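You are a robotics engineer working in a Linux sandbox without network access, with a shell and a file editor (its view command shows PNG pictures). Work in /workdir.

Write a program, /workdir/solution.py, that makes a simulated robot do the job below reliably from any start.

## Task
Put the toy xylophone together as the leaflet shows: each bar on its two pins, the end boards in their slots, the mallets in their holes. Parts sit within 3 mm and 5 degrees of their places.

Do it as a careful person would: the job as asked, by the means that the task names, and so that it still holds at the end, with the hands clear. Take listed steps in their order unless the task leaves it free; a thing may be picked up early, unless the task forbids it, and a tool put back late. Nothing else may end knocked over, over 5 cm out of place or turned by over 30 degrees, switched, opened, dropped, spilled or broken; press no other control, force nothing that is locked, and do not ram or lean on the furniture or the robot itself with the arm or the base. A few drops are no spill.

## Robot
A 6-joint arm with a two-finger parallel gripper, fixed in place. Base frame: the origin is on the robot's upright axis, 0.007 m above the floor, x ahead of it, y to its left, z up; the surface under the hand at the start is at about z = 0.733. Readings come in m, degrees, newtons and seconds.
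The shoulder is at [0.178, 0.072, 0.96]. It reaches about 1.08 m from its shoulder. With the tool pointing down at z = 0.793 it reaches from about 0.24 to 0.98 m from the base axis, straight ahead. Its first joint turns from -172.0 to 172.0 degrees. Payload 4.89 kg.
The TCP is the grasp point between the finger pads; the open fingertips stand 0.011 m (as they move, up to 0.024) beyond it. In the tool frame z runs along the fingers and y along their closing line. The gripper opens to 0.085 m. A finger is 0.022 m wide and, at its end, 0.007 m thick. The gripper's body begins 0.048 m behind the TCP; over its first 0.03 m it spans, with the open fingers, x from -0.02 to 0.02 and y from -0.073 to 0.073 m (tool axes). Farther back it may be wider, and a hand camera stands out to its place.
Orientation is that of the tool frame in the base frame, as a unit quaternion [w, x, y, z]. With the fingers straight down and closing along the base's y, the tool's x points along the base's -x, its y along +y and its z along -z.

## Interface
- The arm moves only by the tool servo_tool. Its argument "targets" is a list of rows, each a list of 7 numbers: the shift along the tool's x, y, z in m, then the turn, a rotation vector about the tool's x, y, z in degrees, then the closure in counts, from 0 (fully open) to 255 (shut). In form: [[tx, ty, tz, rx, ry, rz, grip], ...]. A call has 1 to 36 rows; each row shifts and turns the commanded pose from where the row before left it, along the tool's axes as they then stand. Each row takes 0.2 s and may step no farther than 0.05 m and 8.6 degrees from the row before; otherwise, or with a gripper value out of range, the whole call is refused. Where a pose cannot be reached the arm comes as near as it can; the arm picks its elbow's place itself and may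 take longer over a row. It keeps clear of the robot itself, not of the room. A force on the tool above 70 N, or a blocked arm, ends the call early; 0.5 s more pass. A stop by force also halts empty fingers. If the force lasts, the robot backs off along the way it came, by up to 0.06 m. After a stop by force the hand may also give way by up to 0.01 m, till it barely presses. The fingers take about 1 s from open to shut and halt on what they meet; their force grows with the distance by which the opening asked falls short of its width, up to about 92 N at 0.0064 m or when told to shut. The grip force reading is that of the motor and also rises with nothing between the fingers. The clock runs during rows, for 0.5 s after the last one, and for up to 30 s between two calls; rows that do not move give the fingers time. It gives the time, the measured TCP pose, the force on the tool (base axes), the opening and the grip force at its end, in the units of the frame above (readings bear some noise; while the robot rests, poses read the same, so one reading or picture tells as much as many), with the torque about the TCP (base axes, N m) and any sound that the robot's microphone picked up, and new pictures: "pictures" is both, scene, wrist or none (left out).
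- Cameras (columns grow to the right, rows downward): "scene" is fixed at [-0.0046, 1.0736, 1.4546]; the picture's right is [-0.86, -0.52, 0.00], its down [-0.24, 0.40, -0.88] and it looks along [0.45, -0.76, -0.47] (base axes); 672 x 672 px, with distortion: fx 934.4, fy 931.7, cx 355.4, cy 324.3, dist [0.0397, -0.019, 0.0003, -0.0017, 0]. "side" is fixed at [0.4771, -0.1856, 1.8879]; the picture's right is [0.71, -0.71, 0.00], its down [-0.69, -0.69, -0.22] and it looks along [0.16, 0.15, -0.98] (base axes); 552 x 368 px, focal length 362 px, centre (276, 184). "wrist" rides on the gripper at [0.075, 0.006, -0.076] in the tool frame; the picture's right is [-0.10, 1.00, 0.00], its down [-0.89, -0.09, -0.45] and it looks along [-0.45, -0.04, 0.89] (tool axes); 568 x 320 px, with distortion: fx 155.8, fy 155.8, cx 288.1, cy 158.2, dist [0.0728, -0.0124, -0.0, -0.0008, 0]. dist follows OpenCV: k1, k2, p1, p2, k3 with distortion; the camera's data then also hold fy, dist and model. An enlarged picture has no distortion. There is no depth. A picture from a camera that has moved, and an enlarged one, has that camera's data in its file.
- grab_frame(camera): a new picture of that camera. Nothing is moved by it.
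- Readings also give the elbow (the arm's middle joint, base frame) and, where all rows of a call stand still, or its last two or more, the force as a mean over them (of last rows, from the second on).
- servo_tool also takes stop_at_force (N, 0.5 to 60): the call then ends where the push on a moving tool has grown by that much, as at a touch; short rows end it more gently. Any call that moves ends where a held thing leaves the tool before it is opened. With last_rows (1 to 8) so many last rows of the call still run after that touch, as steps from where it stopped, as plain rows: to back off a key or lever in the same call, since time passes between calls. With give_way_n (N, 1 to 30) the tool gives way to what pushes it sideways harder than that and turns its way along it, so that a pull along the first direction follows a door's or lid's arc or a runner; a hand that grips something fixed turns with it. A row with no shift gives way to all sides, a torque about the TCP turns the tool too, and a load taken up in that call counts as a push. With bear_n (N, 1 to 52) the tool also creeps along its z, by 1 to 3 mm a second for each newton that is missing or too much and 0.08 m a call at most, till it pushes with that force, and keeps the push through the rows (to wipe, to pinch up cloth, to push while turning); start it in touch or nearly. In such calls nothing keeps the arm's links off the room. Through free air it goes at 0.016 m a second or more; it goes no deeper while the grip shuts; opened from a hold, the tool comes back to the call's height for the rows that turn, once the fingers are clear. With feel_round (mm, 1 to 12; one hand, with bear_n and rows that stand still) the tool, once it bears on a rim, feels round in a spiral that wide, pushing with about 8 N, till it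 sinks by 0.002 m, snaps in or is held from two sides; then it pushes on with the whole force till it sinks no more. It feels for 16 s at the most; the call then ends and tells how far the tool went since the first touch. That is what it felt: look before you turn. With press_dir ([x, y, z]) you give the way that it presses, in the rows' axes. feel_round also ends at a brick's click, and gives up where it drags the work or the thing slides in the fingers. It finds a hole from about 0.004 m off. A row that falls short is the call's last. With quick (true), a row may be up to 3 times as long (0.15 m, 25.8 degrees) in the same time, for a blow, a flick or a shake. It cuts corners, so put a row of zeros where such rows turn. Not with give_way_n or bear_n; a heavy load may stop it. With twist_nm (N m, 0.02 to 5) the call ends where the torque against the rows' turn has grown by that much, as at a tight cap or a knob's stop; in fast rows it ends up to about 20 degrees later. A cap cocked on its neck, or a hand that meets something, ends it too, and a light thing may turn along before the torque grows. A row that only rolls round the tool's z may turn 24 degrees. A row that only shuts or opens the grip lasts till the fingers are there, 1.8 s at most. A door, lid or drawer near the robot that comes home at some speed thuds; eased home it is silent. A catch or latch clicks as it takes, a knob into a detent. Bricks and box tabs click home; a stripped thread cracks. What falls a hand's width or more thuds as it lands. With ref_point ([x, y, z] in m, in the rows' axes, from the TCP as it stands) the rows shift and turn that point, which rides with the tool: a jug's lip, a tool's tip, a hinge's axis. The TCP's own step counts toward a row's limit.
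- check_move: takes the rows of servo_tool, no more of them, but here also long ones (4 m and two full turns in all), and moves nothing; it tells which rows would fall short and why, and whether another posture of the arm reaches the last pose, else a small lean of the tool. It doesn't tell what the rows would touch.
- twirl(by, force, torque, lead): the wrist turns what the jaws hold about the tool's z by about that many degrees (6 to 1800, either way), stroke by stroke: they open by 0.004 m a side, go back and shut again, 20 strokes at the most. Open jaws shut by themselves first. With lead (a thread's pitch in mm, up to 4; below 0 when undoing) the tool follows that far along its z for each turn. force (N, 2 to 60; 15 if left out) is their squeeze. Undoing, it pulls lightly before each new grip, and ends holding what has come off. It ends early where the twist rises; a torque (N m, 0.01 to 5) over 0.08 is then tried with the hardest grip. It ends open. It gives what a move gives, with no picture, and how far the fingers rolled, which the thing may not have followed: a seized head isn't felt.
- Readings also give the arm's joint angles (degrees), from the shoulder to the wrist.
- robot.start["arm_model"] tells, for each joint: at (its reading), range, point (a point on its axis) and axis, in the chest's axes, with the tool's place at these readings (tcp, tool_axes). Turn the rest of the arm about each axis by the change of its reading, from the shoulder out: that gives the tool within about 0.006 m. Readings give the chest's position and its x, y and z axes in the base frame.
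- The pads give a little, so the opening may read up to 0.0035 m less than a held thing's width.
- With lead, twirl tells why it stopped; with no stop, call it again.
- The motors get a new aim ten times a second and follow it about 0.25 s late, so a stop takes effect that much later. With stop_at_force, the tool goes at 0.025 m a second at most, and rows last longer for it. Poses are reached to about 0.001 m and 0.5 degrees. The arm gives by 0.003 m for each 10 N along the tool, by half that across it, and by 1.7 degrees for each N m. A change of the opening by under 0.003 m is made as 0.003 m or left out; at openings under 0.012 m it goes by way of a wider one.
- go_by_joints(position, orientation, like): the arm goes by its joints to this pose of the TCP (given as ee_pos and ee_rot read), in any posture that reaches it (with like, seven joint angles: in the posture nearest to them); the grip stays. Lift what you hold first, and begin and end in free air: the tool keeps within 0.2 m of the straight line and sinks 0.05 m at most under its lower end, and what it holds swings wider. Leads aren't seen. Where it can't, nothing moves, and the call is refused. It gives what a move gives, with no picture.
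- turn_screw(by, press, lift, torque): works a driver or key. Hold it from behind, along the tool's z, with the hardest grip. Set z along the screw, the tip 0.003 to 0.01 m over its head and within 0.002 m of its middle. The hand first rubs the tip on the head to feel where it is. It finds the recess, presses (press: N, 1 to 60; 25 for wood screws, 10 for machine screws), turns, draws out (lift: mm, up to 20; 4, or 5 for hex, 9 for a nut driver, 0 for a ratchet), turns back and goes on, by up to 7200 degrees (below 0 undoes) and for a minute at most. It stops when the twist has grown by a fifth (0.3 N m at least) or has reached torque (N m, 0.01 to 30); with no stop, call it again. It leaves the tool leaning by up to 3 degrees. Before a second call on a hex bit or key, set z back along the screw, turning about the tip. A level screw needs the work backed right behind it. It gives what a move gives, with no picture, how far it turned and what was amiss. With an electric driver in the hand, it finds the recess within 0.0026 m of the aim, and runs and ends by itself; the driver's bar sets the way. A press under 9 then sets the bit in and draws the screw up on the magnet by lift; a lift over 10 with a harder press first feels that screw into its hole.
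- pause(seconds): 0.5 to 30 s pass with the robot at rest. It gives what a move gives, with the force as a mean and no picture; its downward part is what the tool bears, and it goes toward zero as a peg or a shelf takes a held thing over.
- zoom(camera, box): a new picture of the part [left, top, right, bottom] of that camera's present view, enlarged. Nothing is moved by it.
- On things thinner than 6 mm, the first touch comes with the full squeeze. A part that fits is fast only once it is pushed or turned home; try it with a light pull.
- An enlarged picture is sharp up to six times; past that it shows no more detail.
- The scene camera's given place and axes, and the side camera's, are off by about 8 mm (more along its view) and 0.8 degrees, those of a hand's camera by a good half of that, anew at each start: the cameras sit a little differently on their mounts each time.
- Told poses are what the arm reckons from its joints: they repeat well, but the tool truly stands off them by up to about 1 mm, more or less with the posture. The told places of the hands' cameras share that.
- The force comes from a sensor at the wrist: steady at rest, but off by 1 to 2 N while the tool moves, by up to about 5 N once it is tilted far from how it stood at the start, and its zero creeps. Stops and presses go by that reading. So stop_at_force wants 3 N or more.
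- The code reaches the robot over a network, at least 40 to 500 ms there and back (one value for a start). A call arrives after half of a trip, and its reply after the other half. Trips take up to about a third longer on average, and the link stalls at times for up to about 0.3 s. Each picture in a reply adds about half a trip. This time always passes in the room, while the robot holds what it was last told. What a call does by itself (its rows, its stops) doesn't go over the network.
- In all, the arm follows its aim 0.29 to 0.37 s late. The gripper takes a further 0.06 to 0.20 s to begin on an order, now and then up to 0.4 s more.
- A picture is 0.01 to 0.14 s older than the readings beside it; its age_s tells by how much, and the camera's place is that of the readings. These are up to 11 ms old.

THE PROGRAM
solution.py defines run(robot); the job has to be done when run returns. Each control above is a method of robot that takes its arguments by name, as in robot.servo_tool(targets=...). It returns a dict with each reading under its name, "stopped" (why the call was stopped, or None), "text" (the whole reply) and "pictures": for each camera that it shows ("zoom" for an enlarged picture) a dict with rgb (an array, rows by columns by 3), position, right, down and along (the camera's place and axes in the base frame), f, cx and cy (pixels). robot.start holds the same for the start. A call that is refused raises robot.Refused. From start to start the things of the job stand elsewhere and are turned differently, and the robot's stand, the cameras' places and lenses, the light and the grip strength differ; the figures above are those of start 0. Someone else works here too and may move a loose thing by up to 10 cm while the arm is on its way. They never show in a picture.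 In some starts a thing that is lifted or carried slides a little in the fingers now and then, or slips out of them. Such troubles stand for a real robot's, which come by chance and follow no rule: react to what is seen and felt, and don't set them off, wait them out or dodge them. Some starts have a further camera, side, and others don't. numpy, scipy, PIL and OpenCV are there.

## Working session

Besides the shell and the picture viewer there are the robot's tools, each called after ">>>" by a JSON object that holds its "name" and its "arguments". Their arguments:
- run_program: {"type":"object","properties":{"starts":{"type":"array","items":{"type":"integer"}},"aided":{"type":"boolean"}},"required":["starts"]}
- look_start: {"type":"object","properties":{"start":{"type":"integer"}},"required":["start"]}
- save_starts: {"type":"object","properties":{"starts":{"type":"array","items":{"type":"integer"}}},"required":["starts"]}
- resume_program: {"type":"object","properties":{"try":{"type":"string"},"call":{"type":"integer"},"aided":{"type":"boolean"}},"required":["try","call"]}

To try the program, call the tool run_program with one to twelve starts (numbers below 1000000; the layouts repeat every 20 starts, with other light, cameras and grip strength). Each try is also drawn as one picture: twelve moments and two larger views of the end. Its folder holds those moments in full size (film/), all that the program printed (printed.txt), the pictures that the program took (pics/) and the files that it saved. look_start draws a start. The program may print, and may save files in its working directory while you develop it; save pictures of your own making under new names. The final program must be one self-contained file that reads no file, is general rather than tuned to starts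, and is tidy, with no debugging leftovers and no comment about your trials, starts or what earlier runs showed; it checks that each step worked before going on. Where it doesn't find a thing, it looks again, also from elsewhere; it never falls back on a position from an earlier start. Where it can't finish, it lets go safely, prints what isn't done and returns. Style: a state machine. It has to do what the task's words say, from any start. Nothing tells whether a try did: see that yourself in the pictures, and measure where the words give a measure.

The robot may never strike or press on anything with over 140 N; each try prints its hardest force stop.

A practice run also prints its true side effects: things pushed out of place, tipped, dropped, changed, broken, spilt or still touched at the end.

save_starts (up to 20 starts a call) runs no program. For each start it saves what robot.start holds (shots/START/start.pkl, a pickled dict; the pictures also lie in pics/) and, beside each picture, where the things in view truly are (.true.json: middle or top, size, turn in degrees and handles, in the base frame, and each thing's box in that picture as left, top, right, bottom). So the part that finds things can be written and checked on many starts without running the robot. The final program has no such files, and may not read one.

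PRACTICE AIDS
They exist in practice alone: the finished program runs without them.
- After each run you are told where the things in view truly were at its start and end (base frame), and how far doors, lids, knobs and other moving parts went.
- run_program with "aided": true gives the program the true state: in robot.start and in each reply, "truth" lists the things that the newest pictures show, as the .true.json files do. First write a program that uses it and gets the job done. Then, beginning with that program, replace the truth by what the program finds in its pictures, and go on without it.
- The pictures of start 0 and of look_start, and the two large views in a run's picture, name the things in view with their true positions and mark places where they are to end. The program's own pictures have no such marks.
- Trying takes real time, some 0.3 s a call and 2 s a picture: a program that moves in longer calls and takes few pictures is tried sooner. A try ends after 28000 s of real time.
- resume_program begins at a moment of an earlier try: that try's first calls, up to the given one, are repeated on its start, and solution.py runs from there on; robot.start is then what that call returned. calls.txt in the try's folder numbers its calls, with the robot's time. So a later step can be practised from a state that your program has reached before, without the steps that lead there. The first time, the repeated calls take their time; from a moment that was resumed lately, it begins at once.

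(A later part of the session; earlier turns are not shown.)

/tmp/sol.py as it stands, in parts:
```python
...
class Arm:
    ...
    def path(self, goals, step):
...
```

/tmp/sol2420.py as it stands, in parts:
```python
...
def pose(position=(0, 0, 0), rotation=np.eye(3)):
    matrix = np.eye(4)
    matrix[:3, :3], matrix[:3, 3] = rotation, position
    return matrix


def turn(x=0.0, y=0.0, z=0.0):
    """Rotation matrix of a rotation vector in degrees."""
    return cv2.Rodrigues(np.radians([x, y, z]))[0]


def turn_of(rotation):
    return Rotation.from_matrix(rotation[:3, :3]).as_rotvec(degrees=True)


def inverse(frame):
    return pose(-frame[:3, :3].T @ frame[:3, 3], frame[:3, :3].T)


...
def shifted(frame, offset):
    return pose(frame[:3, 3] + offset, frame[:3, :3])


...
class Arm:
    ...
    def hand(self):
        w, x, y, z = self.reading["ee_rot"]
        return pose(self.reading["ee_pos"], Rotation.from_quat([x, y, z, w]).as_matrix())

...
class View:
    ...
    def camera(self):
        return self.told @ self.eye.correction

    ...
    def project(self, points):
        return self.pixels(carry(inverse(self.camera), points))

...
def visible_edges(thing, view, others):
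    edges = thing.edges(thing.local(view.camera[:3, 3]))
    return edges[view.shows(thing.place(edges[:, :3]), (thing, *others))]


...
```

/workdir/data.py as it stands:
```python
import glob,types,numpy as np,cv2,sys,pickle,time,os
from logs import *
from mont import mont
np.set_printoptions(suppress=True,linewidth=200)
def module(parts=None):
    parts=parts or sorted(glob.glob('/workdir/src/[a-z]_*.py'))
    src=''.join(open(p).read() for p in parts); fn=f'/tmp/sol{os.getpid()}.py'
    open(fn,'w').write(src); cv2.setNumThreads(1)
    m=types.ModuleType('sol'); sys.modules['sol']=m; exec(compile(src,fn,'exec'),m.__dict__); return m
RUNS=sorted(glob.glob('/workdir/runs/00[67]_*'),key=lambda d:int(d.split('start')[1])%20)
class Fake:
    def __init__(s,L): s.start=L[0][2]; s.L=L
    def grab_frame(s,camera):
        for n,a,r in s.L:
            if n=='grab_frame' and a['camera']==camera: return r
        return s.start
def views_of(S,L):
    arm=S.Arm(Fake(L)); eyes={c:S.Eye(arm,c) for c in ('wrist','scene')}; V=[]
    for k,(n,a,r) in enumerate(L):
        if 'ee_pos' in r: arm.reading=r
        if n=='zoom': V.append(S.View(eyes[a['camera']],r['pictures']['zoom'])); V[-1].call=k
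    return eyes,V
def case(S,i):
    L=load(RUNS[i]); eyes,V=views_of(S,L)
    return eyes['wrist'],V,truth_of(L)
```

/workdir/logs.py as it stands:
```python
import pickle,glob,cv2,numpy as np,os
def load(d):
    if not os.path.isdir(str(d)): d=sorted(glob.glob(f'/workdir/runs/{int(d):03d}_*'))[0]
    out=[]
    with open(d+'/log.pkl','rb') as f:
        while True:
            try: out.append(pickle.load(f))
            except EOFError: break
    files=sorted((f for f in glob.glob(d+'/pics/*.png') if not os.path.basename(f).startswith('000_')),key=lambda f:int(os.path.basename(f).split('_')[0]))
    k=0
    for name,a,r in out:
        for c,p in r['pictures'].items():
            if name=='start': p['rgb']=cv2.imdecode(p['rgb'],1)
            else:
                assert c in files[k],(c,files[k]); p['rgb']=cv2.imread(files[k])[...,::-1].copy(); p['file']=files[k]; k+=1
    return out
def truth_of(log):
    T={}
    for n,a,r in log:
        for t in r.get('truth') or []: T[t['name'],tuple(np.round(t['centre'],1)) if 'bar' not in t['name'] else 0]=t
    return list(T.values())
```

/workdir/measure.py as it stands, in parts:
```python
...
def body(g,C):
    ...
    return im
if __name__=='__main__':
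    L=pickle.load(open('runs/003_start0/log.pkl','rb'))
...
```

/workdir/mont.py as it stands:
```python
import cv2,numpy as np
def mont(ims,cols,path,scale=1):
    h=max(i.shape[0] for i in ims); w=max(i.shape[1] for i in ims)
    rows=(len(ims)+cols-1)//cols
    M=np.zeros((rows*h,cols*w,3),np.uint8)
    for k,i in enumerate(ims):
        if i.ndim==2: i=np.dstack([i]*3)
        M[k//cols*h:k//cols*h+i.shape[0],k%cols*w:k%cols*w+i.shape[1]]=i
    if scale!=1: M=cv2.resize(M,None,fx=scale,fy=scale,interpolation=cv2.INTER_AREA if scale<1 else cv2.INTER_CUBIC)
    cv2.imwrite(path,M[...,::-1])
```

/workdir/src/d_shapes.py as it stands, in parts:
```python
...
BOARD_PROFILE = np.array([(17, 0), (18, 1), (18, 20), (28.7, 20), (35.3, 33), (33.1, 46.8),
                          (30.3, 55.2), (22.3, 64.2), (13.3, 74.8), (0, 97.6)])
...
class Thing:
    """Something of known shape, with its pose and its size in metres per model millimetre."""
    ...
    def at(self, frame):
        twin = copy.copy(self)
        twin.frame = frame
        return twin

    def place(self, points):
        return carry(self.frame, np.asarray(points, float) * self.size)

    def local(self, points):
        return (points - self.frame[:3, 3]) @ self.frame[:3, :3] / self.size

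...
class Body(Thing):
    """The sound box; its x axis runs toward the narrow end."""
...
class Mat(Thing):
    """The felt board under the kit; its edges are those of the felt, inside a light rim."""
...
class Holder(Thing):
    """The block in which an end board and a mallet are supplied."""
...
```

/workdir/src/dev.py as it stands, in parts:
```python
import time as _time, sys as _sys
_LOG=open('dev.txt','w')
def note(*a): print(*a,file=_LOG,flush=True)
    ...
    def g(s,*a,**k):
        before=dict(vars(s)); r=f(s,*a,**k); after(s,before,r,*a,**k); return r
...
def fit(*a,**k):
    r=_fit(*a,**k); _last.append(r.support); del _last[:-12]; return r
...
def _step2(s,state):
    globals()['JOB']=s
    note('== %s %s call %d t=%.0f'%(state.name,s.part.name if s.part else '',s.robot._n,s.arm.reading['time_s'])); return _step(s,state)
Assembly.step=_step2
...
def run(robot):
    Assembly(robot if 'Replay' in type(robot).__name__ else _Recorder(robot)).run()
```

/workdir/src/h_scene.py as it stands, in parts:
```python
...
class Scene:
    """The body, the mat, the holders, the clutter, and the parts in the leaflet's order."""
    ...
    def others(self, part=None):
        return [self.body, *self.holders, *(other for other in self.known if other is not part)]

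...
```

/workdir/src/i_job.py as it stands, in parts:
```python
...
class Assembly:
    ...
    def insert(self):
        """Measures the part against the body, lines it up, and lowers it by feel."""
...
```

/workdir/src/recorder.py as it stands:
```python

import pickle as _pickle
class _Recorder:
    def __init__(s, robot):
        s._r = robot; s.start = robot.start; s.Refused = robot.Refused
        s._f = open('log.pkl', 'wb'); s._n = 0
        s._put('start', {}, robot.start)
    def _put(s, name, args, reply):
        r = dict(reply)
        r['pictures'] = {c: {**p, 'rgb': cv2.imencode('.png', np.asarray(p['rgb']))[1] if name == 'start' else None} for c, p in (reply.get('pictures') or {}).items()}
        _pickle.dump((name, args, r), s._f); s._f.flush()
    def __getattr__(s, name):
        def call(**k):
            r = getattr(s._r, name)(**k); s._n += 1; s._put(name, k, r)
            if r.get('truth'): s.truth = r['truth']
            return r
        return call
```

```bash
cd /workdir && head -60 runs/008_start1/dev.txt; echo ...; grep -n "end board" runs/008_start1/dev.txt | head -3; sed -n '/== INSPECT end board/,$p' runs/008_start1/dev.txt | head -60; echo; sed -n '14,50p' runs/008_start2/dev.txt
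```

```text
== SURVEY  call 1 t=0
  body True [-0.1  0.   0. ] [0. 0. 0.] sup 0.90
  find mallet 0.86 [741.3 415.3 824.7] tilt 0
  find mallet 0.83 [ 782.4 -129.4  825.3] tilt 0
  find end board 0.94 [753.7 343.7 809.5] tilt 0
  find end board 0.90 [ 776.4 -201.9  809.2] tilt 0
  find pink bar 0.87 [ 762.6 -277.4  758.2] tilt 0
  find purple bar 0.94 [761.1 509.9 756.8] tilt 12
  find blue bar 0.99 [485.9 -87.8 746.5] tilt 4
  find teal bar 0.96 [620.3 492.7 758.2] tilt 4
  find green bar 0.97 [ 623.7 -354.2  747. ] tilt 0
  find yellow bar 0.97 [792.8 202.1 757.8] tilt 3
  find orange bar 1.00 [ 624.4 -168.7  757.7] tilt 0
  find red bar 0.98 [599.6 324.1 757.6] tilt 1
  camera True 0.89 [ 9.7 -3.8 -1.2] [ 0.2 -0.2  0.7]
== CHOOSE  call 60 t=104
== INSPECT red bar call 60 t=104
  track red bar True [0.  0.  0.3] [-0.5 -0.1  0. ] sup 1.00 misfit 137.9 16.7 tilt 0.1
== GRASP red bar call 65 t=130
  grasp c1.4 (16, 0, 0) ang[-15.   -0.   -0.1] op13
  settle [-0.1 -0.3 -0.3]
  feel True [ 0.2 -0.7 -0.3] [-0.1, 0.6, 1.2] None
== CARRY red bar call 72 t=145
  hold True [ 1.6 -0.1  8.3] [ 0.   8.1 -0.2] sup 0.75 ['0.75'] open 25.0/24.9
== INSERT red bar call 74 t=149
  hold True [ -0.2  -0.1 -11.6] [  0.  -11.5   0.2] sup 1.00 ['1.00', '1.00'] open 25.0/24.9
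  body True [-0.1 -0.2  0. ] [0. 0. 0.] sup 0.88
  settle [0.1 0.4 0.4]
  feel True [ 0.4 -0.5 -0. ] [0.1, 0.5, 0.2] None
== INSPECT red bar call 81 t=160
  body True [ 0.2 -0.2  0. ] [0.  0.  0.1] sup 0.95
  track red bar True [0.9 0.5 1.6] [-0.3  0.1  0.1] sup 1.00 misfit 1.7 0.4 tilt 0.4
== CHOOSE red bar call 86 t=169
== INSPECT orange bar call 86 t=169
  track orange bar True [0.4 0.1 1. ] [ 0.2 -0.1 -0. ] sup 1.00 misfit 350.1 17.5 tilt 0.5
== GRASP orange bar call 91 t=178
  grasp c0.0 (0, 0, 0) ang[-15.7  -0.1  -0.5] op13
  settle [-0.4  0.1 -0.3]
  feel True [ 0.6 -0.6  0.7] [0.3, 0.5, 1.7] None
== CARRY orange bar call 98 t=192
  hold True [ 1.5 -0.3 -0.9] [ 0.1  0.7 -0. ] sup 0.94 ['0.94'] open 25.0/24.9
== INSERT orange bar call 100 t=198
  hold True [ 0.1 -0.   0.1] [-0.1 -0.4  0.1] sup 0.98 ['0.96', '1.00'] open 25.0/24.9
  body True [-0.2  0.2  0. ] [0. 0. 0.] sup 0.92
  settle [-0.3 -0.2  0.1]
  feel True [ 0.7 -0.3 -0.5] [0.7, 0.3, 0.5] None
== INSPECT orange bar call 106 t=206
  body True [ 0.2 -0.2  0. ] [ 0.   0.  -0.1] sup 0.94
  track orange bar True [-0.5  0.6  1.7] [ 1.4 -0.1 -0.4] sup 0.93 misfit 1.8 1.4 tilt 1.4
== CHOOSE orange bar call 111 t=215
== INSPECT yellow bar call 111 t=215
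  track yellow bar True [-0.1  0.6  0.6] [ 2.3  0.3 -0.1] sup 0.99 misfit 183.0 89.5 tilt 0.5
== GRASP yellow bar call 116 t=224
  grasp c0.7 (0, 0, 0) ang[92.3  0.2  0. ] op13
  settle [-0.2  0.2 -0.2]
  feel True [-0.1  0.   0.2] [-0.3, -0.3, 1.4] None
== CARRY yellow bar call 122 t=238
  hold True [ 0.1  0.1 -0.5] [-0.  -0.9  0.1] sup 0.91 ['0.91'] open 25.0/24.9
== INSERT yellow bar call 124 t=245
  hold True [-0.2  0.2 -0.2] [0.  0.6 0.1] sup 0.95 ['0.94', '0.96'] open 25.0/24.9
...
5:  find end board 0.94 [753.7 343.7 809.5] tilt 0
6:  find end board 0.90 [ 776.4 -201.9  809.2] tilt 0
174:== INSPECT end board call 303 t=581
== INSPECT end board call 303 t=581
  track end board True [-0.1  0.2  0.6] [0.2 0.3 0.1] sup 0.86 misfit 474.7 7.1 tilt 0.7
== GRASP end board call 308 t=590
  grasp c1.2 (0, 0, 72) ang[-5.3  0.4  4.1] op13
  settle [-0.1  0.2  0.4]
  feel True [-0.6  0.  -0.8] [-0.1, 0.5, 1.5] None
== CARRY end board call 316 t=605
  hold True [-33.2  -0.   17. ] [ 0.2 32.6  0. ] sup 0.76 ['0.76'] open 8.6/8.3
== INSERT end board call 318 t=611
  hold True [39.9 -0.   2.6] [  0.2 -33.3  -0.2] sup 0.81 ['0.94', '0.70'] open 8.6/8.3
  body True [ 0.4 -0.2  0. ] [ 0.   0.  -0.1] sup 0.90
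  settle [ 0.4  0.1 -0. ]
  feel False [0.1 0.1 3. ] [0.4, 1.2, 1.3] stopped in row 16: the force on the tool changed by as much as was asked; the commanded pose now lies on the row's line, as far along as the tool got
== INSPECT end board call 325 t=623
  body True [-0.1  0.4  0. ] [0.  0.  0.1] sup 0.78
  track end board True [-0.1 -0.4  3.7] [-0.4  0.4  0.1] sup 0.93 misfit 3.7 0.5 tilt 0.5
== GRASP end board call 330 t=632
  grasp c0.3 (0, 0, 72) ang[ 1.9 -0.   0.4] op13
  settle [ 0.2 -0.1  0.6]
  feel True [-0.1  0.1 -0.6] [0.4, 0.7, 1.6] None
== CARRY end board call 336 t=645
  hold True [-2.  -0.1  1.4] [0.4 4.2 0.1] sup 0.93 ['0.93'] open 8.6/8.3
== INSERT end board call 338 t=648
  hold True [  2.    0.2 -12.4] [-0.  -3.2 -0.2] sup 0.80 ['0.81', '0.79'] open 8.6/8.3
  body True [ 0.1 -0.1  0. ] [0. 0. 0.] sup 0.84
  settle [-0.2 -0.4  0.6]
  feel False [-0.3  0.4  2.5] [0.3, 0.3, 1.5] stopped in row 15: the force on the tool changed by as much as was asked; the commanded pose now lies on the row's line, as far along as the tool got
== INSPECT end board call 345 t=659
  body True [ 0.2 -0.   0. ] [ 0.  0. -0.] sup 0.78
  track end board True [-0.5 -0.5  4. ] [-0.3  0.4  0.2] sup 0.92 misfit 4.1 0.5 tilt 0.5
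== GRASP end board call 350 t=668
  grasp c0.3 (0, 0, 72) ang[ 2.  -0.   0.3] op13
  settle [0.2 0.3 0.2]
  feel True [ 0.3  0.  -0.5] [0.6, 0.3, 1.2] None
== CARRY end board call 357 t=682
  hold True [10.8  0.  -0.5] [-0.1 -5.1  0.3] sup 0.77 ['0.77'] open 8.6/8.3
== INSERT end board call 359 t=686
  hold True [-9.3  0.2 -7.4] [ 0.5  4.2 -0.3] sup 0.43 ['0.79', '0.67'] open 8.6/8.3
  body True [-0.3 -0.   0. ] [ 0.  0. -0.] sup 0.80
  settle [ 0.2 -0.3  0.3]
  feel False [ 0.3 -0.1  3.1] [0.7, 0.5, 2.3] stopped in row 15: the force on the tool changed by as much as was asked; the commanded pose now lies on the row's line, as far along as the tool got
== INSPECT end board call 366 t=697
  body True [0.  0.1 0. ] [ 0.  0. -0.] sup 0.73
  track end board True [-0.7 -0.2  3.9] [-0.2  0.4  0. ] sup 0.93 misfit 3.9 0.4 tilt 0.4
== GRASP end board call 371 t=706
  grasp c0.3 (0, 0, 72) ang[ 1.8 -0.   0.2] op13
  settle [0.1 0.5 0.4]
  feel True [ 0.1 -0.1 -0.5] [0.2, 0.5, 1.3] None
== CARRY end board call 380 t=723
  hold True [-2.5 -0.1  5.9] [ 0.3  5.5 -0.1] sup 0.92 ['0.92'] open 8.6/8.3
== INSERT end board call 382 t=726
  hold True [ 3.6  0.1 -7.8] [ 0.  -5.3 -0.1] sup 0.81 ['0.81', '0.82'] open 8.6/8.3
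  body True [-0.1  0.   0. ] [0.  0.  0.1] sup 0.80
  settle [ 0.3 -0.   0.8]
  feel False [0.2 0.1 2.6] [-0.2, 0.5, 2.7] stopped in row 14: the force on the tool changed by as much as was asked; the commanded pose now lies on the row's line, as far along as the tool got
== INSPECT end board call 389 t=737
  body True [-0.1 -0.2  0. ] [ 0.   0.  -0.1] sup 0.82
  track end board True [-1.  -0.7  3.6] [-0.4  0.5  0.2] sup 0.91 misfit 3.7 0.6 tilt 0.6
== GRASP end board call 394 t=746
  grasp c0.3 (0, 0, 72) ang[ 2.1 -0.   0.4] op13

  find red bar 0.86 [729.7  25.6 758.5] tilt 0
  camera True 0.88 [  1.8  -2.9 -13.5] [-1.  -0.5 -1.2]
== CHOOSE  call 60 t=110
== INSPECT red bar call 60 t=110
  track red bar True [ 0.1 -0.2 -0.1] [-0.   0.  -0.1] sup 0.80 misfit 228.3 15.7 tilt 0.5
== GRASP red bar call 65 t=137
  grasp c0.3 (0, 0, 0) ang[23.9  0.1 -0.3] op13
  settle [0.1 0.3 0. ]
  feel True [ 0.2 -0.3  0.6] [0.1, -0.2, 0.2] None
== CARRY red bar call 71 t=151
  hold True [ 0.4 -0.2 -0.1] [ 0.  -0.5  0.1] sup 0.96 ['0.96'] open 24.5/24.2
== INSERT red bar call 73 t=157
  hold True [-0.  -0.  -0.5] [ 0.4  0.2 -0.1] sup 0.95 ['0.92', '0.97'] open 24.0/24.2
  body True [ 0.1 -0.   0. ] [0. 0. 0.] sup 0.86
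  settle [0.2 0.4 0.2]
  feel True [ 0.2 -0.6 -0.5] [0.3, 0.0, -1.0] None
== INSPECT red bar call 80 t=168
  body True [ 0.1 -0.   0. ] [0. 0. 0.] sup 0.88
  track red bar True [ 0.  -0.4  2.3] [4.6 0.1 0.1] sup 0.88 misfit 2.3 4.6 tilt 4.6
== GRASP red bar call 85 t=178
  grasp c0.6 (0, 0, 0) ang[ 8.3 -0.7  4.6] op13
  settle [-0.5 -0.1  0.5]
  feel True [ 0.4  0.  -0.6] [-0.2, -0.1, -0.1] None
== CARRY red bar call 92 t=193
  hold True [ 0.2 -0.2 -0.9] [ 0.  -0.2 -0.1] sup 0.92 ['0.92'] open 24.7/24.2
== INSERT red bar call 94 t=197
  hold True [ 0.4  0.1 -1. ] [-0.8  0.  -0.1] sup 0.83 ['0.94', '0.73'] open 24.7/24.2
  body True [-0.1  0.   0. ] [ 0.  0. -0.] sup 0.87
  settle [-0.4  0.2  0.4]
  feel True [ 0.2  0.  -0.3] [0.1, 0.4, -0.5] None
== INSPECT red bar call 104 t=213
  body True [ 0.1 -0.1  0. ] [ 0.  0. -0.] sup 0.92
  track red bar True [-0.4  0.6  1.9] [ 4.8 -0.   0.4] sup 0.88 misfit 2.1 4.8 tilt 4.8
== GRASP red bar call 109 t=223
  grasp c0.8 (0, 0, 0) ang[ 8.5 -0.7  4.8] op13
  settle [-0.4  0.1  0.6]
  feel True [-0.1 -0.3 -0.2] [0.1, 0.0, 0.1] None
```

```bash
cd /workdir && ls runs/008_start1 && cat > replay.py <<'E'
from data import *
class Stop(BaseException): pass
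class Replay:
    class Refused(Exception): pass
    def __init__(s,L,upto): s.L=L; s.start=L[0][2]; s._n=0; s.upto=upto
    def __getattr__(s,name):
        def call(**k):
            if s._n>=s.upto or s._n+1>=len(s.L): raise Stop
            s._n+=1; n,a,r=s.L[s._n]; assert n==name,(s._n,n,name); return r
        return call
def rundir(d): return d if os.path.isdir(str(d)) else sorted(glob.glob(f'/workdir/runs/{d}'))[-1]
def state(S,d):
    """views (by call number) with the run's calibration, and the scene snapshots by call number"""
    d=rundir(d); L=load(d); eyes,V=views_of(S,L); snaps={}
    with open(d+'/snap.pkl','rb') as f:
        while True:
            try: x=pickle.load(f); snaps[x['call']]=x
            except EOFError: break
    last=snaps[max(snaps)]
    for c,m in last['eyes'].items(): eyes[c].correction=m
    def scene(call):
        x=snaps[max(k for k in snaps if k<=call)]
        fm=S.find_mat; S.find_mat=lambda *a:S.Mat(*x['mat']); sc=S.Scene(S.Body(*x['body']),None); S.find_mat=fm
        sc.holders=[S.Holder(h,sc.body.size) for h in x['holders']]
        sc.clutter=S.Thing(x['clutter'][0],1e-3); sc.clutter.boxes=x['clutter'][1]
        for p,(f,k,se) in zip(sc.parts,x['parts']): p.frame,p.known,p.seated=f,k,se
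        sc.hold=x['hold']; sc.part=sc.parts[x['part']] if x['part'] is not None else None
        return sc
    return L,{v.call:v for v in V},scene
def overlay(S,v,things,others=(),z=2,colours=((0,255,0),(255,255,0),(0,255,255),(255,0,255))):
    im=cv2.resize(v.rgb,None,fx=z,fy=z,interpolation=cv2.INTER_CUBIC)
    for t,c in zip(things,list(colours)*9):
        e=S.visible_edges(t,v,[o for o in others if o is not t])
        for u in v.project(t.place(e[:,:3])): cv2.circle(im,tuple(np.round(((u+.5)*z-.5)*8).astype(int)),8,c,-1,cv2.LINE_AA,3)
    return im
E
python3 - <<'E'
p='/workdir/src/dev.py'; s=open(p).read()
s=s.replace("    globals()['JOB']=s\n","""    globals()['JOB']=s; c=s.scene
    if c: _pickle.dump(dict(call=s.robot._n,state=state.name,eyes={e.name:e.correction for e in s.eyes},mat=(c.mat.frame,c.mat.size),body=(c.body.frame,c.body.size),holders=[h.frame for h in c.holders],clutter=(c.clutter.frame,c.clutter.boxes),parts=[(p.frame,p.known,p.seated) for p in c.parts],hold=s.hold,part=s.part and c.parts.index(s.part)),_SNAP); _SNAP.flush()
""").replace("_LOG=open('dev.txt','w')","_LOG=open('dev.txt','w'); _SNAP=open('snap.pkl','wb')")
open(p,'w').write(s)
E
cat > rp.py <<'E'
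from replay import *
d=rundir(sys.argv[1]); L=load(d); os.makedirs(f'/tmp/rp{os.getpid()}'); os.chdir(f'/tmp/rp{os.getpid()}')
S=module(sorted(glob.glob('/workdir/src/[a-z]_*.py'))+['/workdir/src/recorder.py','/workdir/src/dev.py'])
try: S.run(Replay(L,int(sys.argv[2])))
except Stop: pass
os.system(f'cp snap.pkl {d}/')
E
export OMP_NUM_THREADS=1 OPENBLAS_NUM_THREADS=1; (python3 rp.py 008_start1 400 & python3 rp.py 008_start2 200; wait) 2>&1 | tail -20
```

```text
calls.txt
dev.txt
film
film.png
log.pkl
pics
printed.txt
solution.py
The red bar is in its place.
The orange bar is in its place.
The yellow bar is in its place.
The green bar is in its place.
The teal bar is in its place.
The blue bar is in its place.
The purple bar is in its place.
The pink bar is in its place.
```

```bash
cd /workdir && cat > t14.py <<'E'
from replay import *
S=module()
L,V,sc=state(S,'008_start2'); ims=[]
s=sc(85)
for k in V:
    if 80<k<=85: ims.append(overlay(S,V[k],[s.part,s.body],s.others(),z=1.5))
L,V,sc=state(S,'008_start1')
s=sc(330)
for k in V:
    if 325<k<=330: ims.append(overlay(S,V[k],[s.part,s.body],s.others(),z=1.5))
for k in V:
    if 316<k<=320 and V[k].eye.name=='wrist': ims.append(overlay(S,V[k],[],z=1.5))
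mont(ims,2,'v/a.png')
E
python3 t14.py
```

```text
(no output)
```

View /workdir/v/a.png

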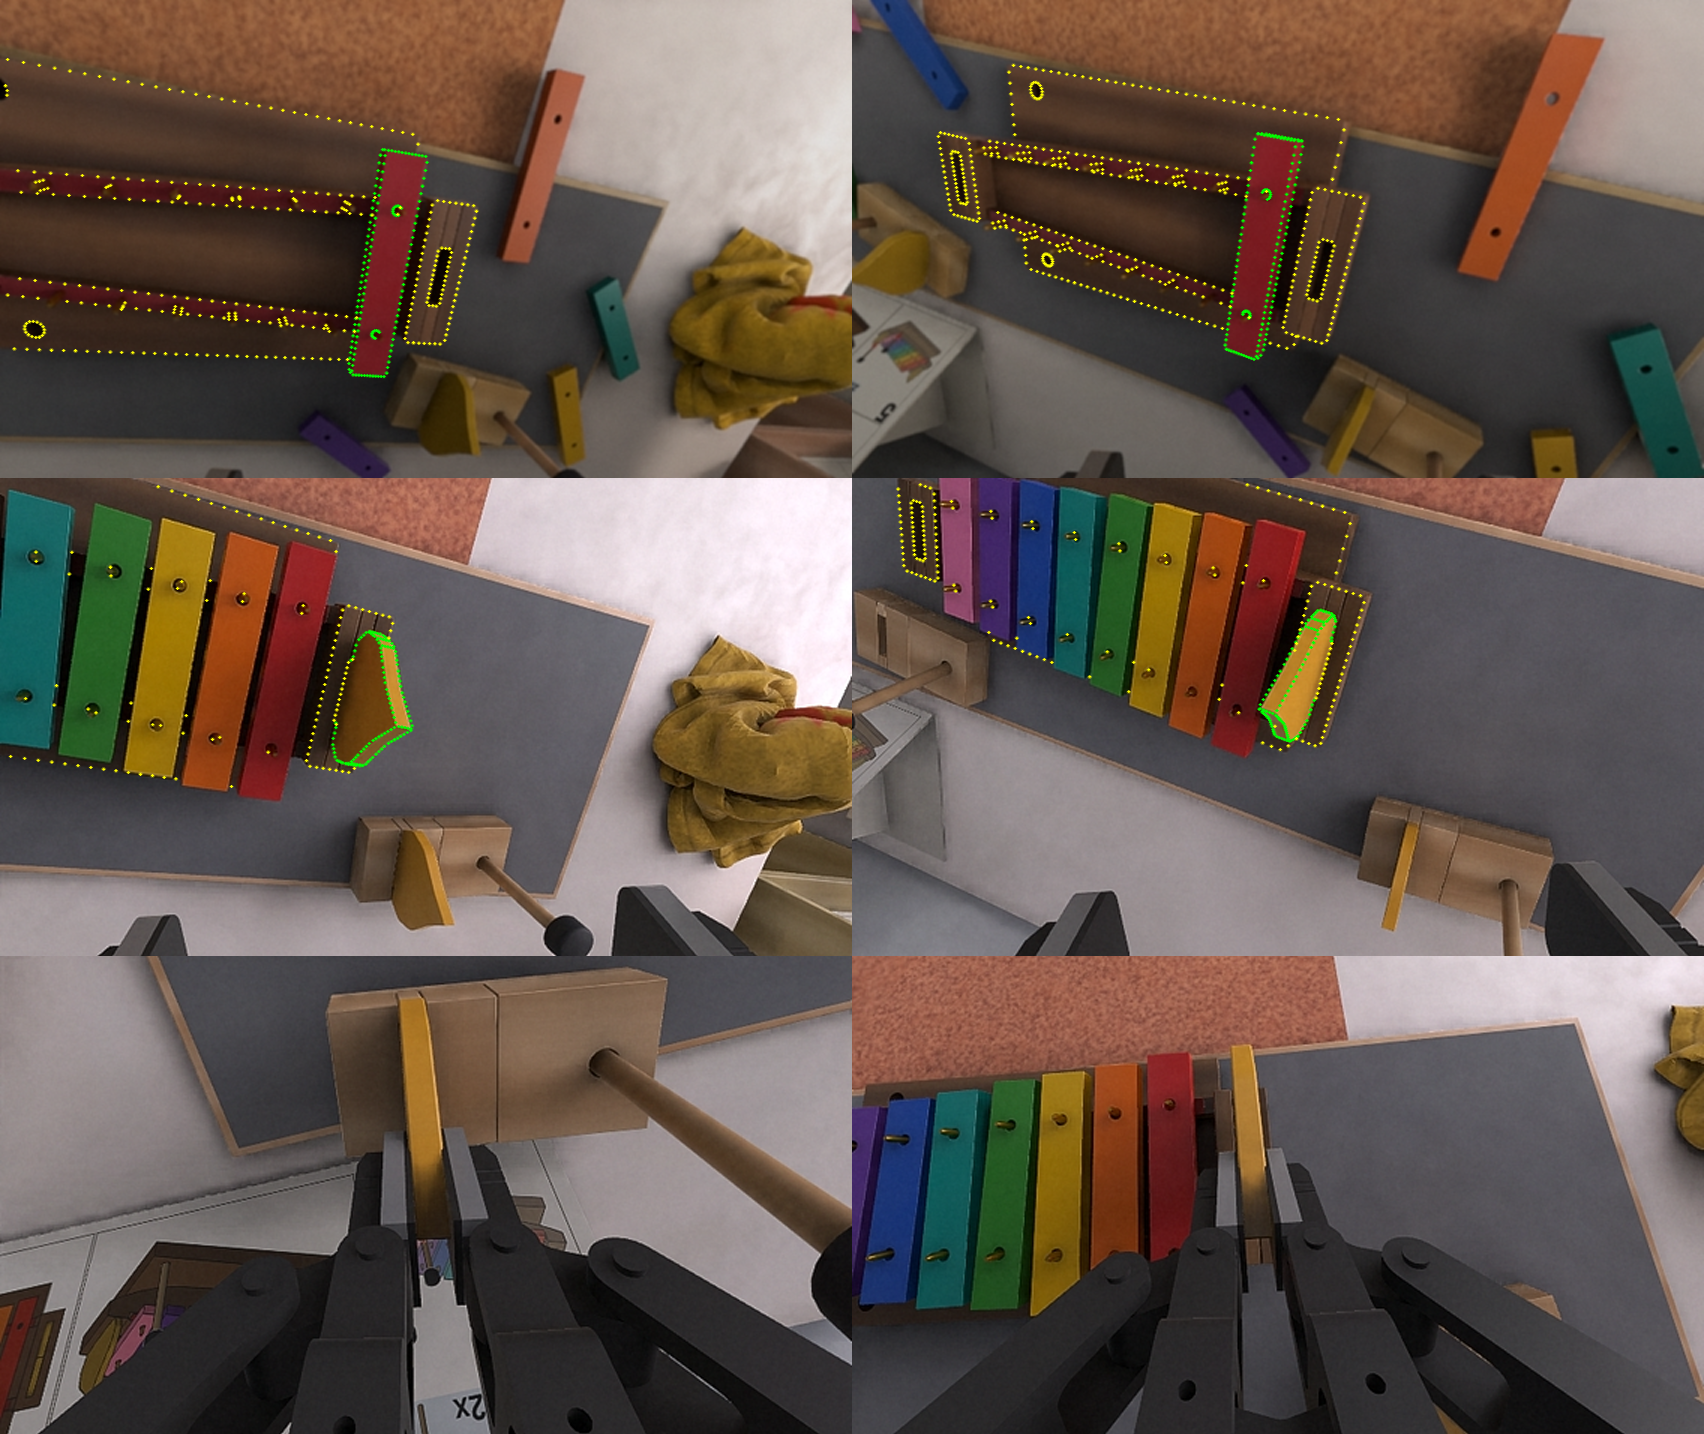

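```bash
cd /workdir && cat > t14.py <<'E'
from replay import *
S=module()
ims=[]
L,V,sc=state(S,'008_start1')
for k0,k1 in((318,325),(74,81)):
  for k in V:
    if k0<k<=k0+2 and V[k].eye.name=='scene':
        s=sc(k1); s0=sc(k0)
        ims.append(overlay(S,V[k],[s.body],s.others(s.part),z=1.4))
mont(ims,2,'v/a.png')
for k in (330,):
    for t in L[k][2]['truth']: print(t)
print(sc(330).body.frame[:3,3],sc(330).body.size)
E
python3 t14.py
```

```text
{'name': 'xylophone body', 'centre': [0.632, 0.098, 0.797], 'size': [0.328, 0.166, 0.089], 'yaw': -88.0, 'tilt': 0, 'foot_top_z': [0.752, 0.841]}
{'name': 'red xylophone bar', 'centre': [0.629, 0.207, 0.825], 'size': [0.025, 0.14, 0.012], 'yaw': -88.0, 'tilt': 0, 'foot_top_z': [0.819, 0.831]}
{'name': 'orange xylophone bar', 'centre': [0.631, 0.175, 0.825], 'size': [0.025, 0.134, 0.012], 'yaw': -89.0, 'tilt': 0, 'foot_top_z': [0.819, 0.831]}
{'name': 'yellow xylophone bar', 'centre': [0.631, 0.144, 0.825], 'size': [0.025, 0.128, 0.012], 'yaw': 92.0, 'tilt': 0, 'foot_top_z': [0.819, 0.831]}
{'name': 'green xylophone bar', 'centre': [0.631, 0.114, 0.825], 'size': [0.025, 0.121, 0.012], 'yaw': 91.0, 'tilt': 0, 'foot_top_z': [0.819, 0.831]}
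{'name': 'teal xylophone bar', 'centre': [0.633, 0.082, 0.825], 'size': [0.025, 0.115, 0.012], 'yaw': 93.0, 'tilt': 0, 'foot_top_z': [0.819, 0.831]}
{'name': 'blue xylophone bar', 'centre': [0.634, 0.053, 0.825], 'size': [0.025, 0.109, 0.012], 'yaw': -88.0, 'tilt': 0, 'foot_top_z': [0.819, 0.831]}
{'name': 'purple xylophone bar', 'centre': [0.635, 0.021, 0.825], 'size': [0.025, 0.103, 0.012], 'yaw': 92.0, 'tilt': 0, 'foot_top_z': [0.819, 0.831]}
{'name': 'pink xylophone bar', 'centre': [0.636, -0.01, 0.825], 'size': [0.025, 0.097, 0.012], 'yaw': 92.0, 'tilt': 0, 'foot_top_z': [0.819, 0.831]}
{'name': 'gold end board', 'centre': [0.753, 0.344, 0.808], 'size': [0.008, 0.074, 0.102], 'yaw': -80.0, 'tilt': 0, 'foot_top_z': [0.757, 0.859]}
{'name': 'toy mallet', 'centre': [0.741, 0.415, 0.826], 'size': [0.027, 0.027, 0.137], 'yaw': -18.0, 'tilt': 0, 'foot_top_z': [0.757, 0.894]}
{'name': 'gold end board', 'centre': [0.627, 0.246, 0.855], 'size': [0.008, 0.074, 0.102], 'yaw': -88.0, 'tilt': 0, 'foot_top_z': [0.804, 0.906]}
{'name': 'toy mallet', 'centre': [0.767, -0.072, 0.826], 'size': [0.027, 0.027, 0.137], 'yaw': -31.0, 'tilt': 6, 'foot_top_z': [0.756, 0.896]}
{'name': 'holding block', 'centre': [0.748, 0.374, 0.765], 'size': [0.125, 0.062, 0.026], 'yaw': 100.0, 'tilt': 0, 'foot_top_z': [0.752, 0.778]}
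{'name': 'grey felt board', 'centre': [0.672, 0.108, 0.747], 'size': [0.834, 0.264, 0.011], 'yaw': -87.0, 'tilt': 0, 'foot_top_z': [0.741, 0.752]}
[0.63276411 0.0979052  0.75139781] [0.00103687 0.00103687 0.00103687]
```

View /workdir/v/a.png

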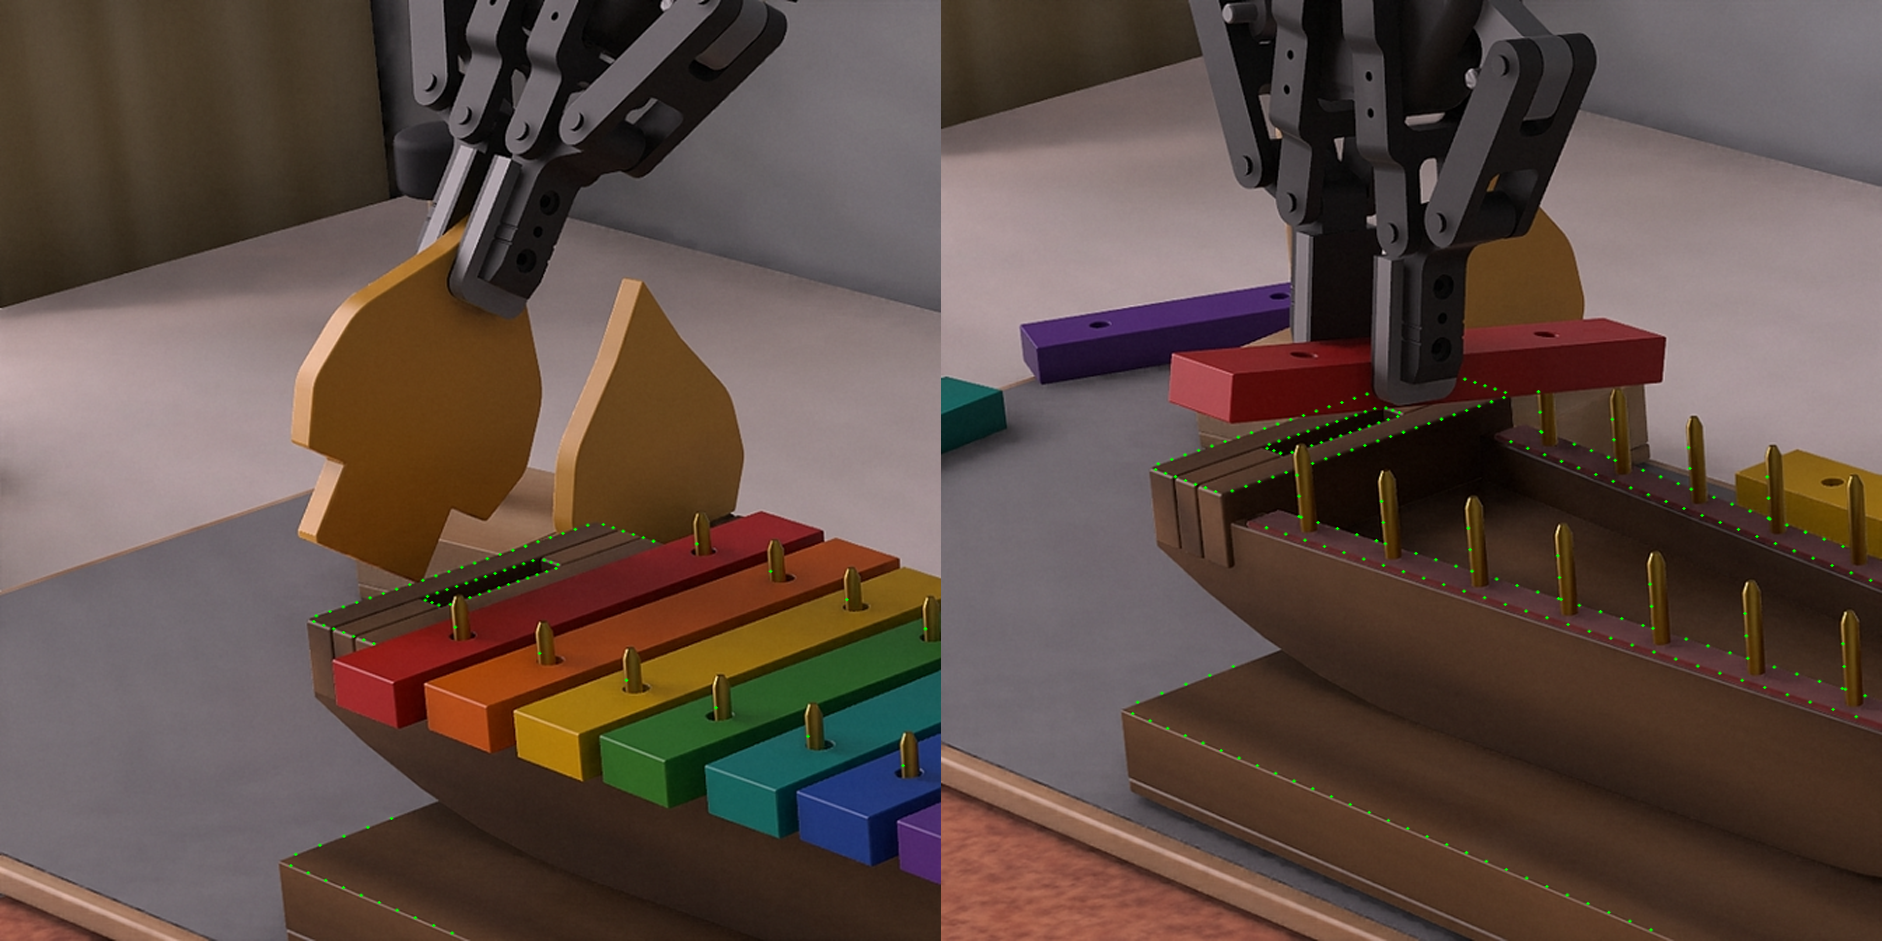

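```bash
cd /workdir && cat > moves.py <<'E'
from replay import *
import pickle
def raw(d):
    out=[]
    with open(d+'/log.pkl','rb') as f:
        while True:
            try: out.append(pickle.load(f))
            except EOFError: return out
if __name__=='__main__':
  for d in sorted(glob.glob('/workdir/runs/'+sys.argv[1])):
    L=raw(d); seen={}; print(d)
    for k,(n,a,r) in enumerate(L):
        if 'ee_pos' in r: ee=r['ee_pos']
        for t in r.get('truth') or []:
            if len(sys.argv)>2 and not any(w in t['name'] for w in sys.argv[2].split(',')): continue
            old=seen.setdefault(t['name'],[])
            if not any(np.linalg.norm(np.subtract(o[0],t['centre']))<0.004 for o in old):
                if k>62: print(' ',k,t['name'],t['centre'],t.get('yaw'),t.get('tilt'),'hand',ee)
                old.append([t['centre'],k])
E
python3 moves.py 008_start1 mallet,hold,leaf,shirt,towel; python3 - <<'E'
import sys; sys.path.insert(0,'/workdir')
from moves import *
L=raw('/workdir/runs/008_start1')
for k in range(314,331):
    n,a,r=L[k]; print(k,n,r.get('ee_pos'),r.get('force'),[(t['name'][:5],t['centre']) for t in r.get('truth') or [] if ('mallet' in t['name'] or 'hold' in t['name']) and t['centre'][1]<0])
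print(np.round(np.array(L[318][1]['targets'])*[1e3,1e3,1e3,1,1,1,1]))
E
```

```text
/workdir/runs/008_start1
  315 toy mallet [0.782, -0.125, 0.826] -26.0 1 hand [0.7751, -0.2036, 0.8531]
  315 holding block [0.778, -0.167, 0.765] 85.0 0 hand [0.7751, -0.2036, 0.8531]
  316 toy mallet [0.783, -0.125, 0.857] -26.0 1 hand [0.7759, -0.2031, 0.8837]
  316 holding block [0.779, -0.166, 0.796] 85.0 1 hand [0.7759, -0.2031, 0.8837]
  318 toy mallet [0.767, -0.072, 0.826] -31.0 6 hand [0.6412, 0.2472, 0.9214]
  318 holding block [0.76, -0.118, 0.765] 88.0 0 hand [0.6412, 0.2472, 0.9214]
314 servo_tool [0.7751, -0.2038, 0.853] [-0.1, 0.5, 1.5] [('toy m', [0.781, -0.129, 0.826]), ('holdi', [0.778, -0.171, 0.765])]
315 servo_tool [0.7751, -0.2036, 0.8531] [0.8, 1.5, 1.2] [('toy m', [0.782, -0.125, 0.826]), ('holdi', [0.778, -0.167, 0.765])]
316 servo_tool [0.7759, -0.2031, 0.8837] [-0.3, 0.9, -1.3] [('toy m', [0.783, -0.125, 0.857]), ('holdi', [0.779, -0.166, 0.796])]
317 zoom None None [('toy m', [0.783, -0.125, 0.857]), ('holdi', [0.779, -0.166, 0.796])]
318 servo_tool [0.6412, 0.2472, 0.9214] [-0.4, 0.6, 1.8] [('toy m', [0.767, -0.072, 0.826]), ('holdi', [0.76, -0.118, 0.765])]
319 zoom None None [('toy m', [0.767, -0.072, 0.826]), ('holdi', [0.76, -0.118, 0.765])]
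320 zoom None None [('toy m', [0.767, -0.072, 0.826]), ('holdi', [0.76, -0.118, 0.765])]
321 servo_tool [0.6283, 0.2467, 0.9241] [0.4, 0.5, 1.2] [('toy m', [0.767, -0.072, 0.826]), ('holdi', [0.76, -0.118, 0.765])]
322 servo_tool [0.6282, 0.2454, 0.9238] [0.1, 0.7, 0.8] [('toy m', [0.767, -0.072, 0.826]), ('holdi', [0.76, -0.118, 0.765])]
323 servo_tool [0.6286, 0.2453, 0.9] [0.4, 1.2, 1.3] [('toy m', [0.767, -0.072, 0.826]), ('holdi', [0.76, -0.118, 0.765])]
324 servo_tool [0.6286, 0.2453, 0.9] [0.1, 1.2, 1.6] [('toy m', [0.767, -0.072, 0.826]), ('holdi', [0.76, -0.118, 0.765])]
325 servo_tool [0.6281, 0.2453, 0.9447] [0.3, 1.0, 0.3] [('toy m', [0.767, -0.072, 0.826]), ('holdi', [0.76, -0.118, 0.765])]
326 servo_tool [0.6281, 0.2453, 0.9447] [-0.1, 1.1, 0.6] [('toy m', [0.767, -0.072, 0.826]), ('holdi', [0.76, -0.118, 0.765])]
327 servo_tool [0.6492, 0.1877, 1.0539] [-0.6, 0.9, 0.4] [('toy m', [0.767, -0.072, 0.826]), ('holdi', [0.76, -0.118, 0.765])]
328 zoom None None [('toy m', [0.767, -0.072, 0.826]), ('holdi', [0.76, -0.118, 0.765])]
329 servo_tool [0.6016, 0.3082, 1.0528] [0.5, 0.8, 2.4] [('toy m', [0.767, -0.072, 0.826])]
330 zoom None None [('toy m', [0.767, -0.072, 0.826])]
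[[ -0.   2. -32.   0.   0.   0. 247.]
 [ -0.   2. -32.   0.   0.   0. 247.]
 [ -0.   2. -32.   0.   0.   0. 247.]
 [ -0.   2. -32.   0.   0.   0. 247.]
 [ 13.  31.   2.   1.   2.  -0. 247.]
 [ 12.  31.   3.   1.   2.  -0. 247.]
 [ 12.  31.   3.   1.   2.  -0. 247.]
 [ 12.  31.   3.   0.   2.  -0. 247.]
 [ 11.  32.   3.   0.   2.  -0. 247.]
 [ 11.  32.   3.   0.   2.  -0. 247.]
 [ 10.  32.   4.   0.   2.  -0. 247.]
 [ 10.  32.   4.   0.   2.  -0. 247.]
 [ 10.  32.   4.   0.   2.  -0. 247.]
 [  9.  32.   4.   0.   2.  -0. 247.]
 [  9.  32.   4.   0.   2.  -0. 247.]
 [  8.  32.   5.   0.   2.  -0. 247.]
 [  8.  32.   5.   0.   2.  -0. 247.]
 [  7.  32.   5.   0.   2.  -0. 247.]
 [-16.  -0.  24.  -0.  -0.  -0. 247.]
 [-16.  -0.  24.   0.   0.   0. 247.]
 [-16.  -0.  24.   0.   0.   0. 247.]
 [  0.   0.   0.   0.   0.   0. 247.]
 [  0.   0.   0.   0.   0.   0. 247.]]
```

```bash
cd /workdir && cat > t15.py <<'E'
from replay import *
S=module()
L,V,sc=state(S,'008_start1')
def ortho(v,thing,y,res=0.125):
    xs=np.arange(-42,42,res); zs=np.arange(104,-6,-res)
    G=np.stack(np.broadcast_arrays(xs[None],y,zs[:,None]),-1)
    px=v.project(thing.place(G)).astype(np.float32)
    im=cv2.remap(v.rgb,px,None,cv2.INTER_CUBIC)
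    P=np.vstack([S.BOARD_PROFILE,S.BOARD_PROFILE[::-1]*(-1,1)])
    for x,z in P: cv2.circle(im,(int(round((x+42)/res)),int(round((104-z)/res))),2,(0,255,0),-1)
    return im
ims=[]
for k0,k1 in ((318,325),(338,345)):
    s=sc(k1); vs=[V[k0+1],V[k0+2]]
    # hold as measured: recover from logged deltas by refit
    s0=sc(k0); hand=vs[0].fingers.frame
    best=None
    for pitch in (0,-4,-30,-33):
        piv=S.pose((0,0,0.016)); g=s0.part.at(hand@piv@S.pose(rotation=S.turn(y=pitch))@S.inverse(piv)@s0.hold)
        for dz in (-.01,0,.01):
          for dx in (-.01,0,.01):
            f=S.fit(g.at(S.shifted(g.frame,(dx,0,dz))),vs,(8,5,3,2,1,.6),s0.others(s0.part),tilt=10)
            if best is None or f.support>best.support: best=f
    print(best.support,(S.inverse(hand)@best.frame)[:3,3]*1e3,S.turn_of(S.inverse(hand)@best.frame))
    ims.append(ortho(vs[1],best,4*np.sign(best.local(vs[1].camera[:3,3])[1])))
s=sc(318); p=s.parts[9]; p=S.fit(p,[V[320]],(3,2,1,.6),s.others(p),shift=(5,.1,5),yaw=0); print(p.support)
ims.append(ortho(V[320],p,4*np.sign(p.local(V[320].camera[:3,3])[1])))
mont(ims,3,'v/a.png')
E
python3 t15.py
```

```text
0.5511665940284729 [-41.46998719  -0.22860833  84.8973489 ] [-171.32700179   -0.20115032  -53.37846234]
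0.8385093212127686 [ -0.8291037   -0.50230975 104.88679064] [-179.50511798   -0.91395092   -1.4613314 ]
0.7368420958518982
```

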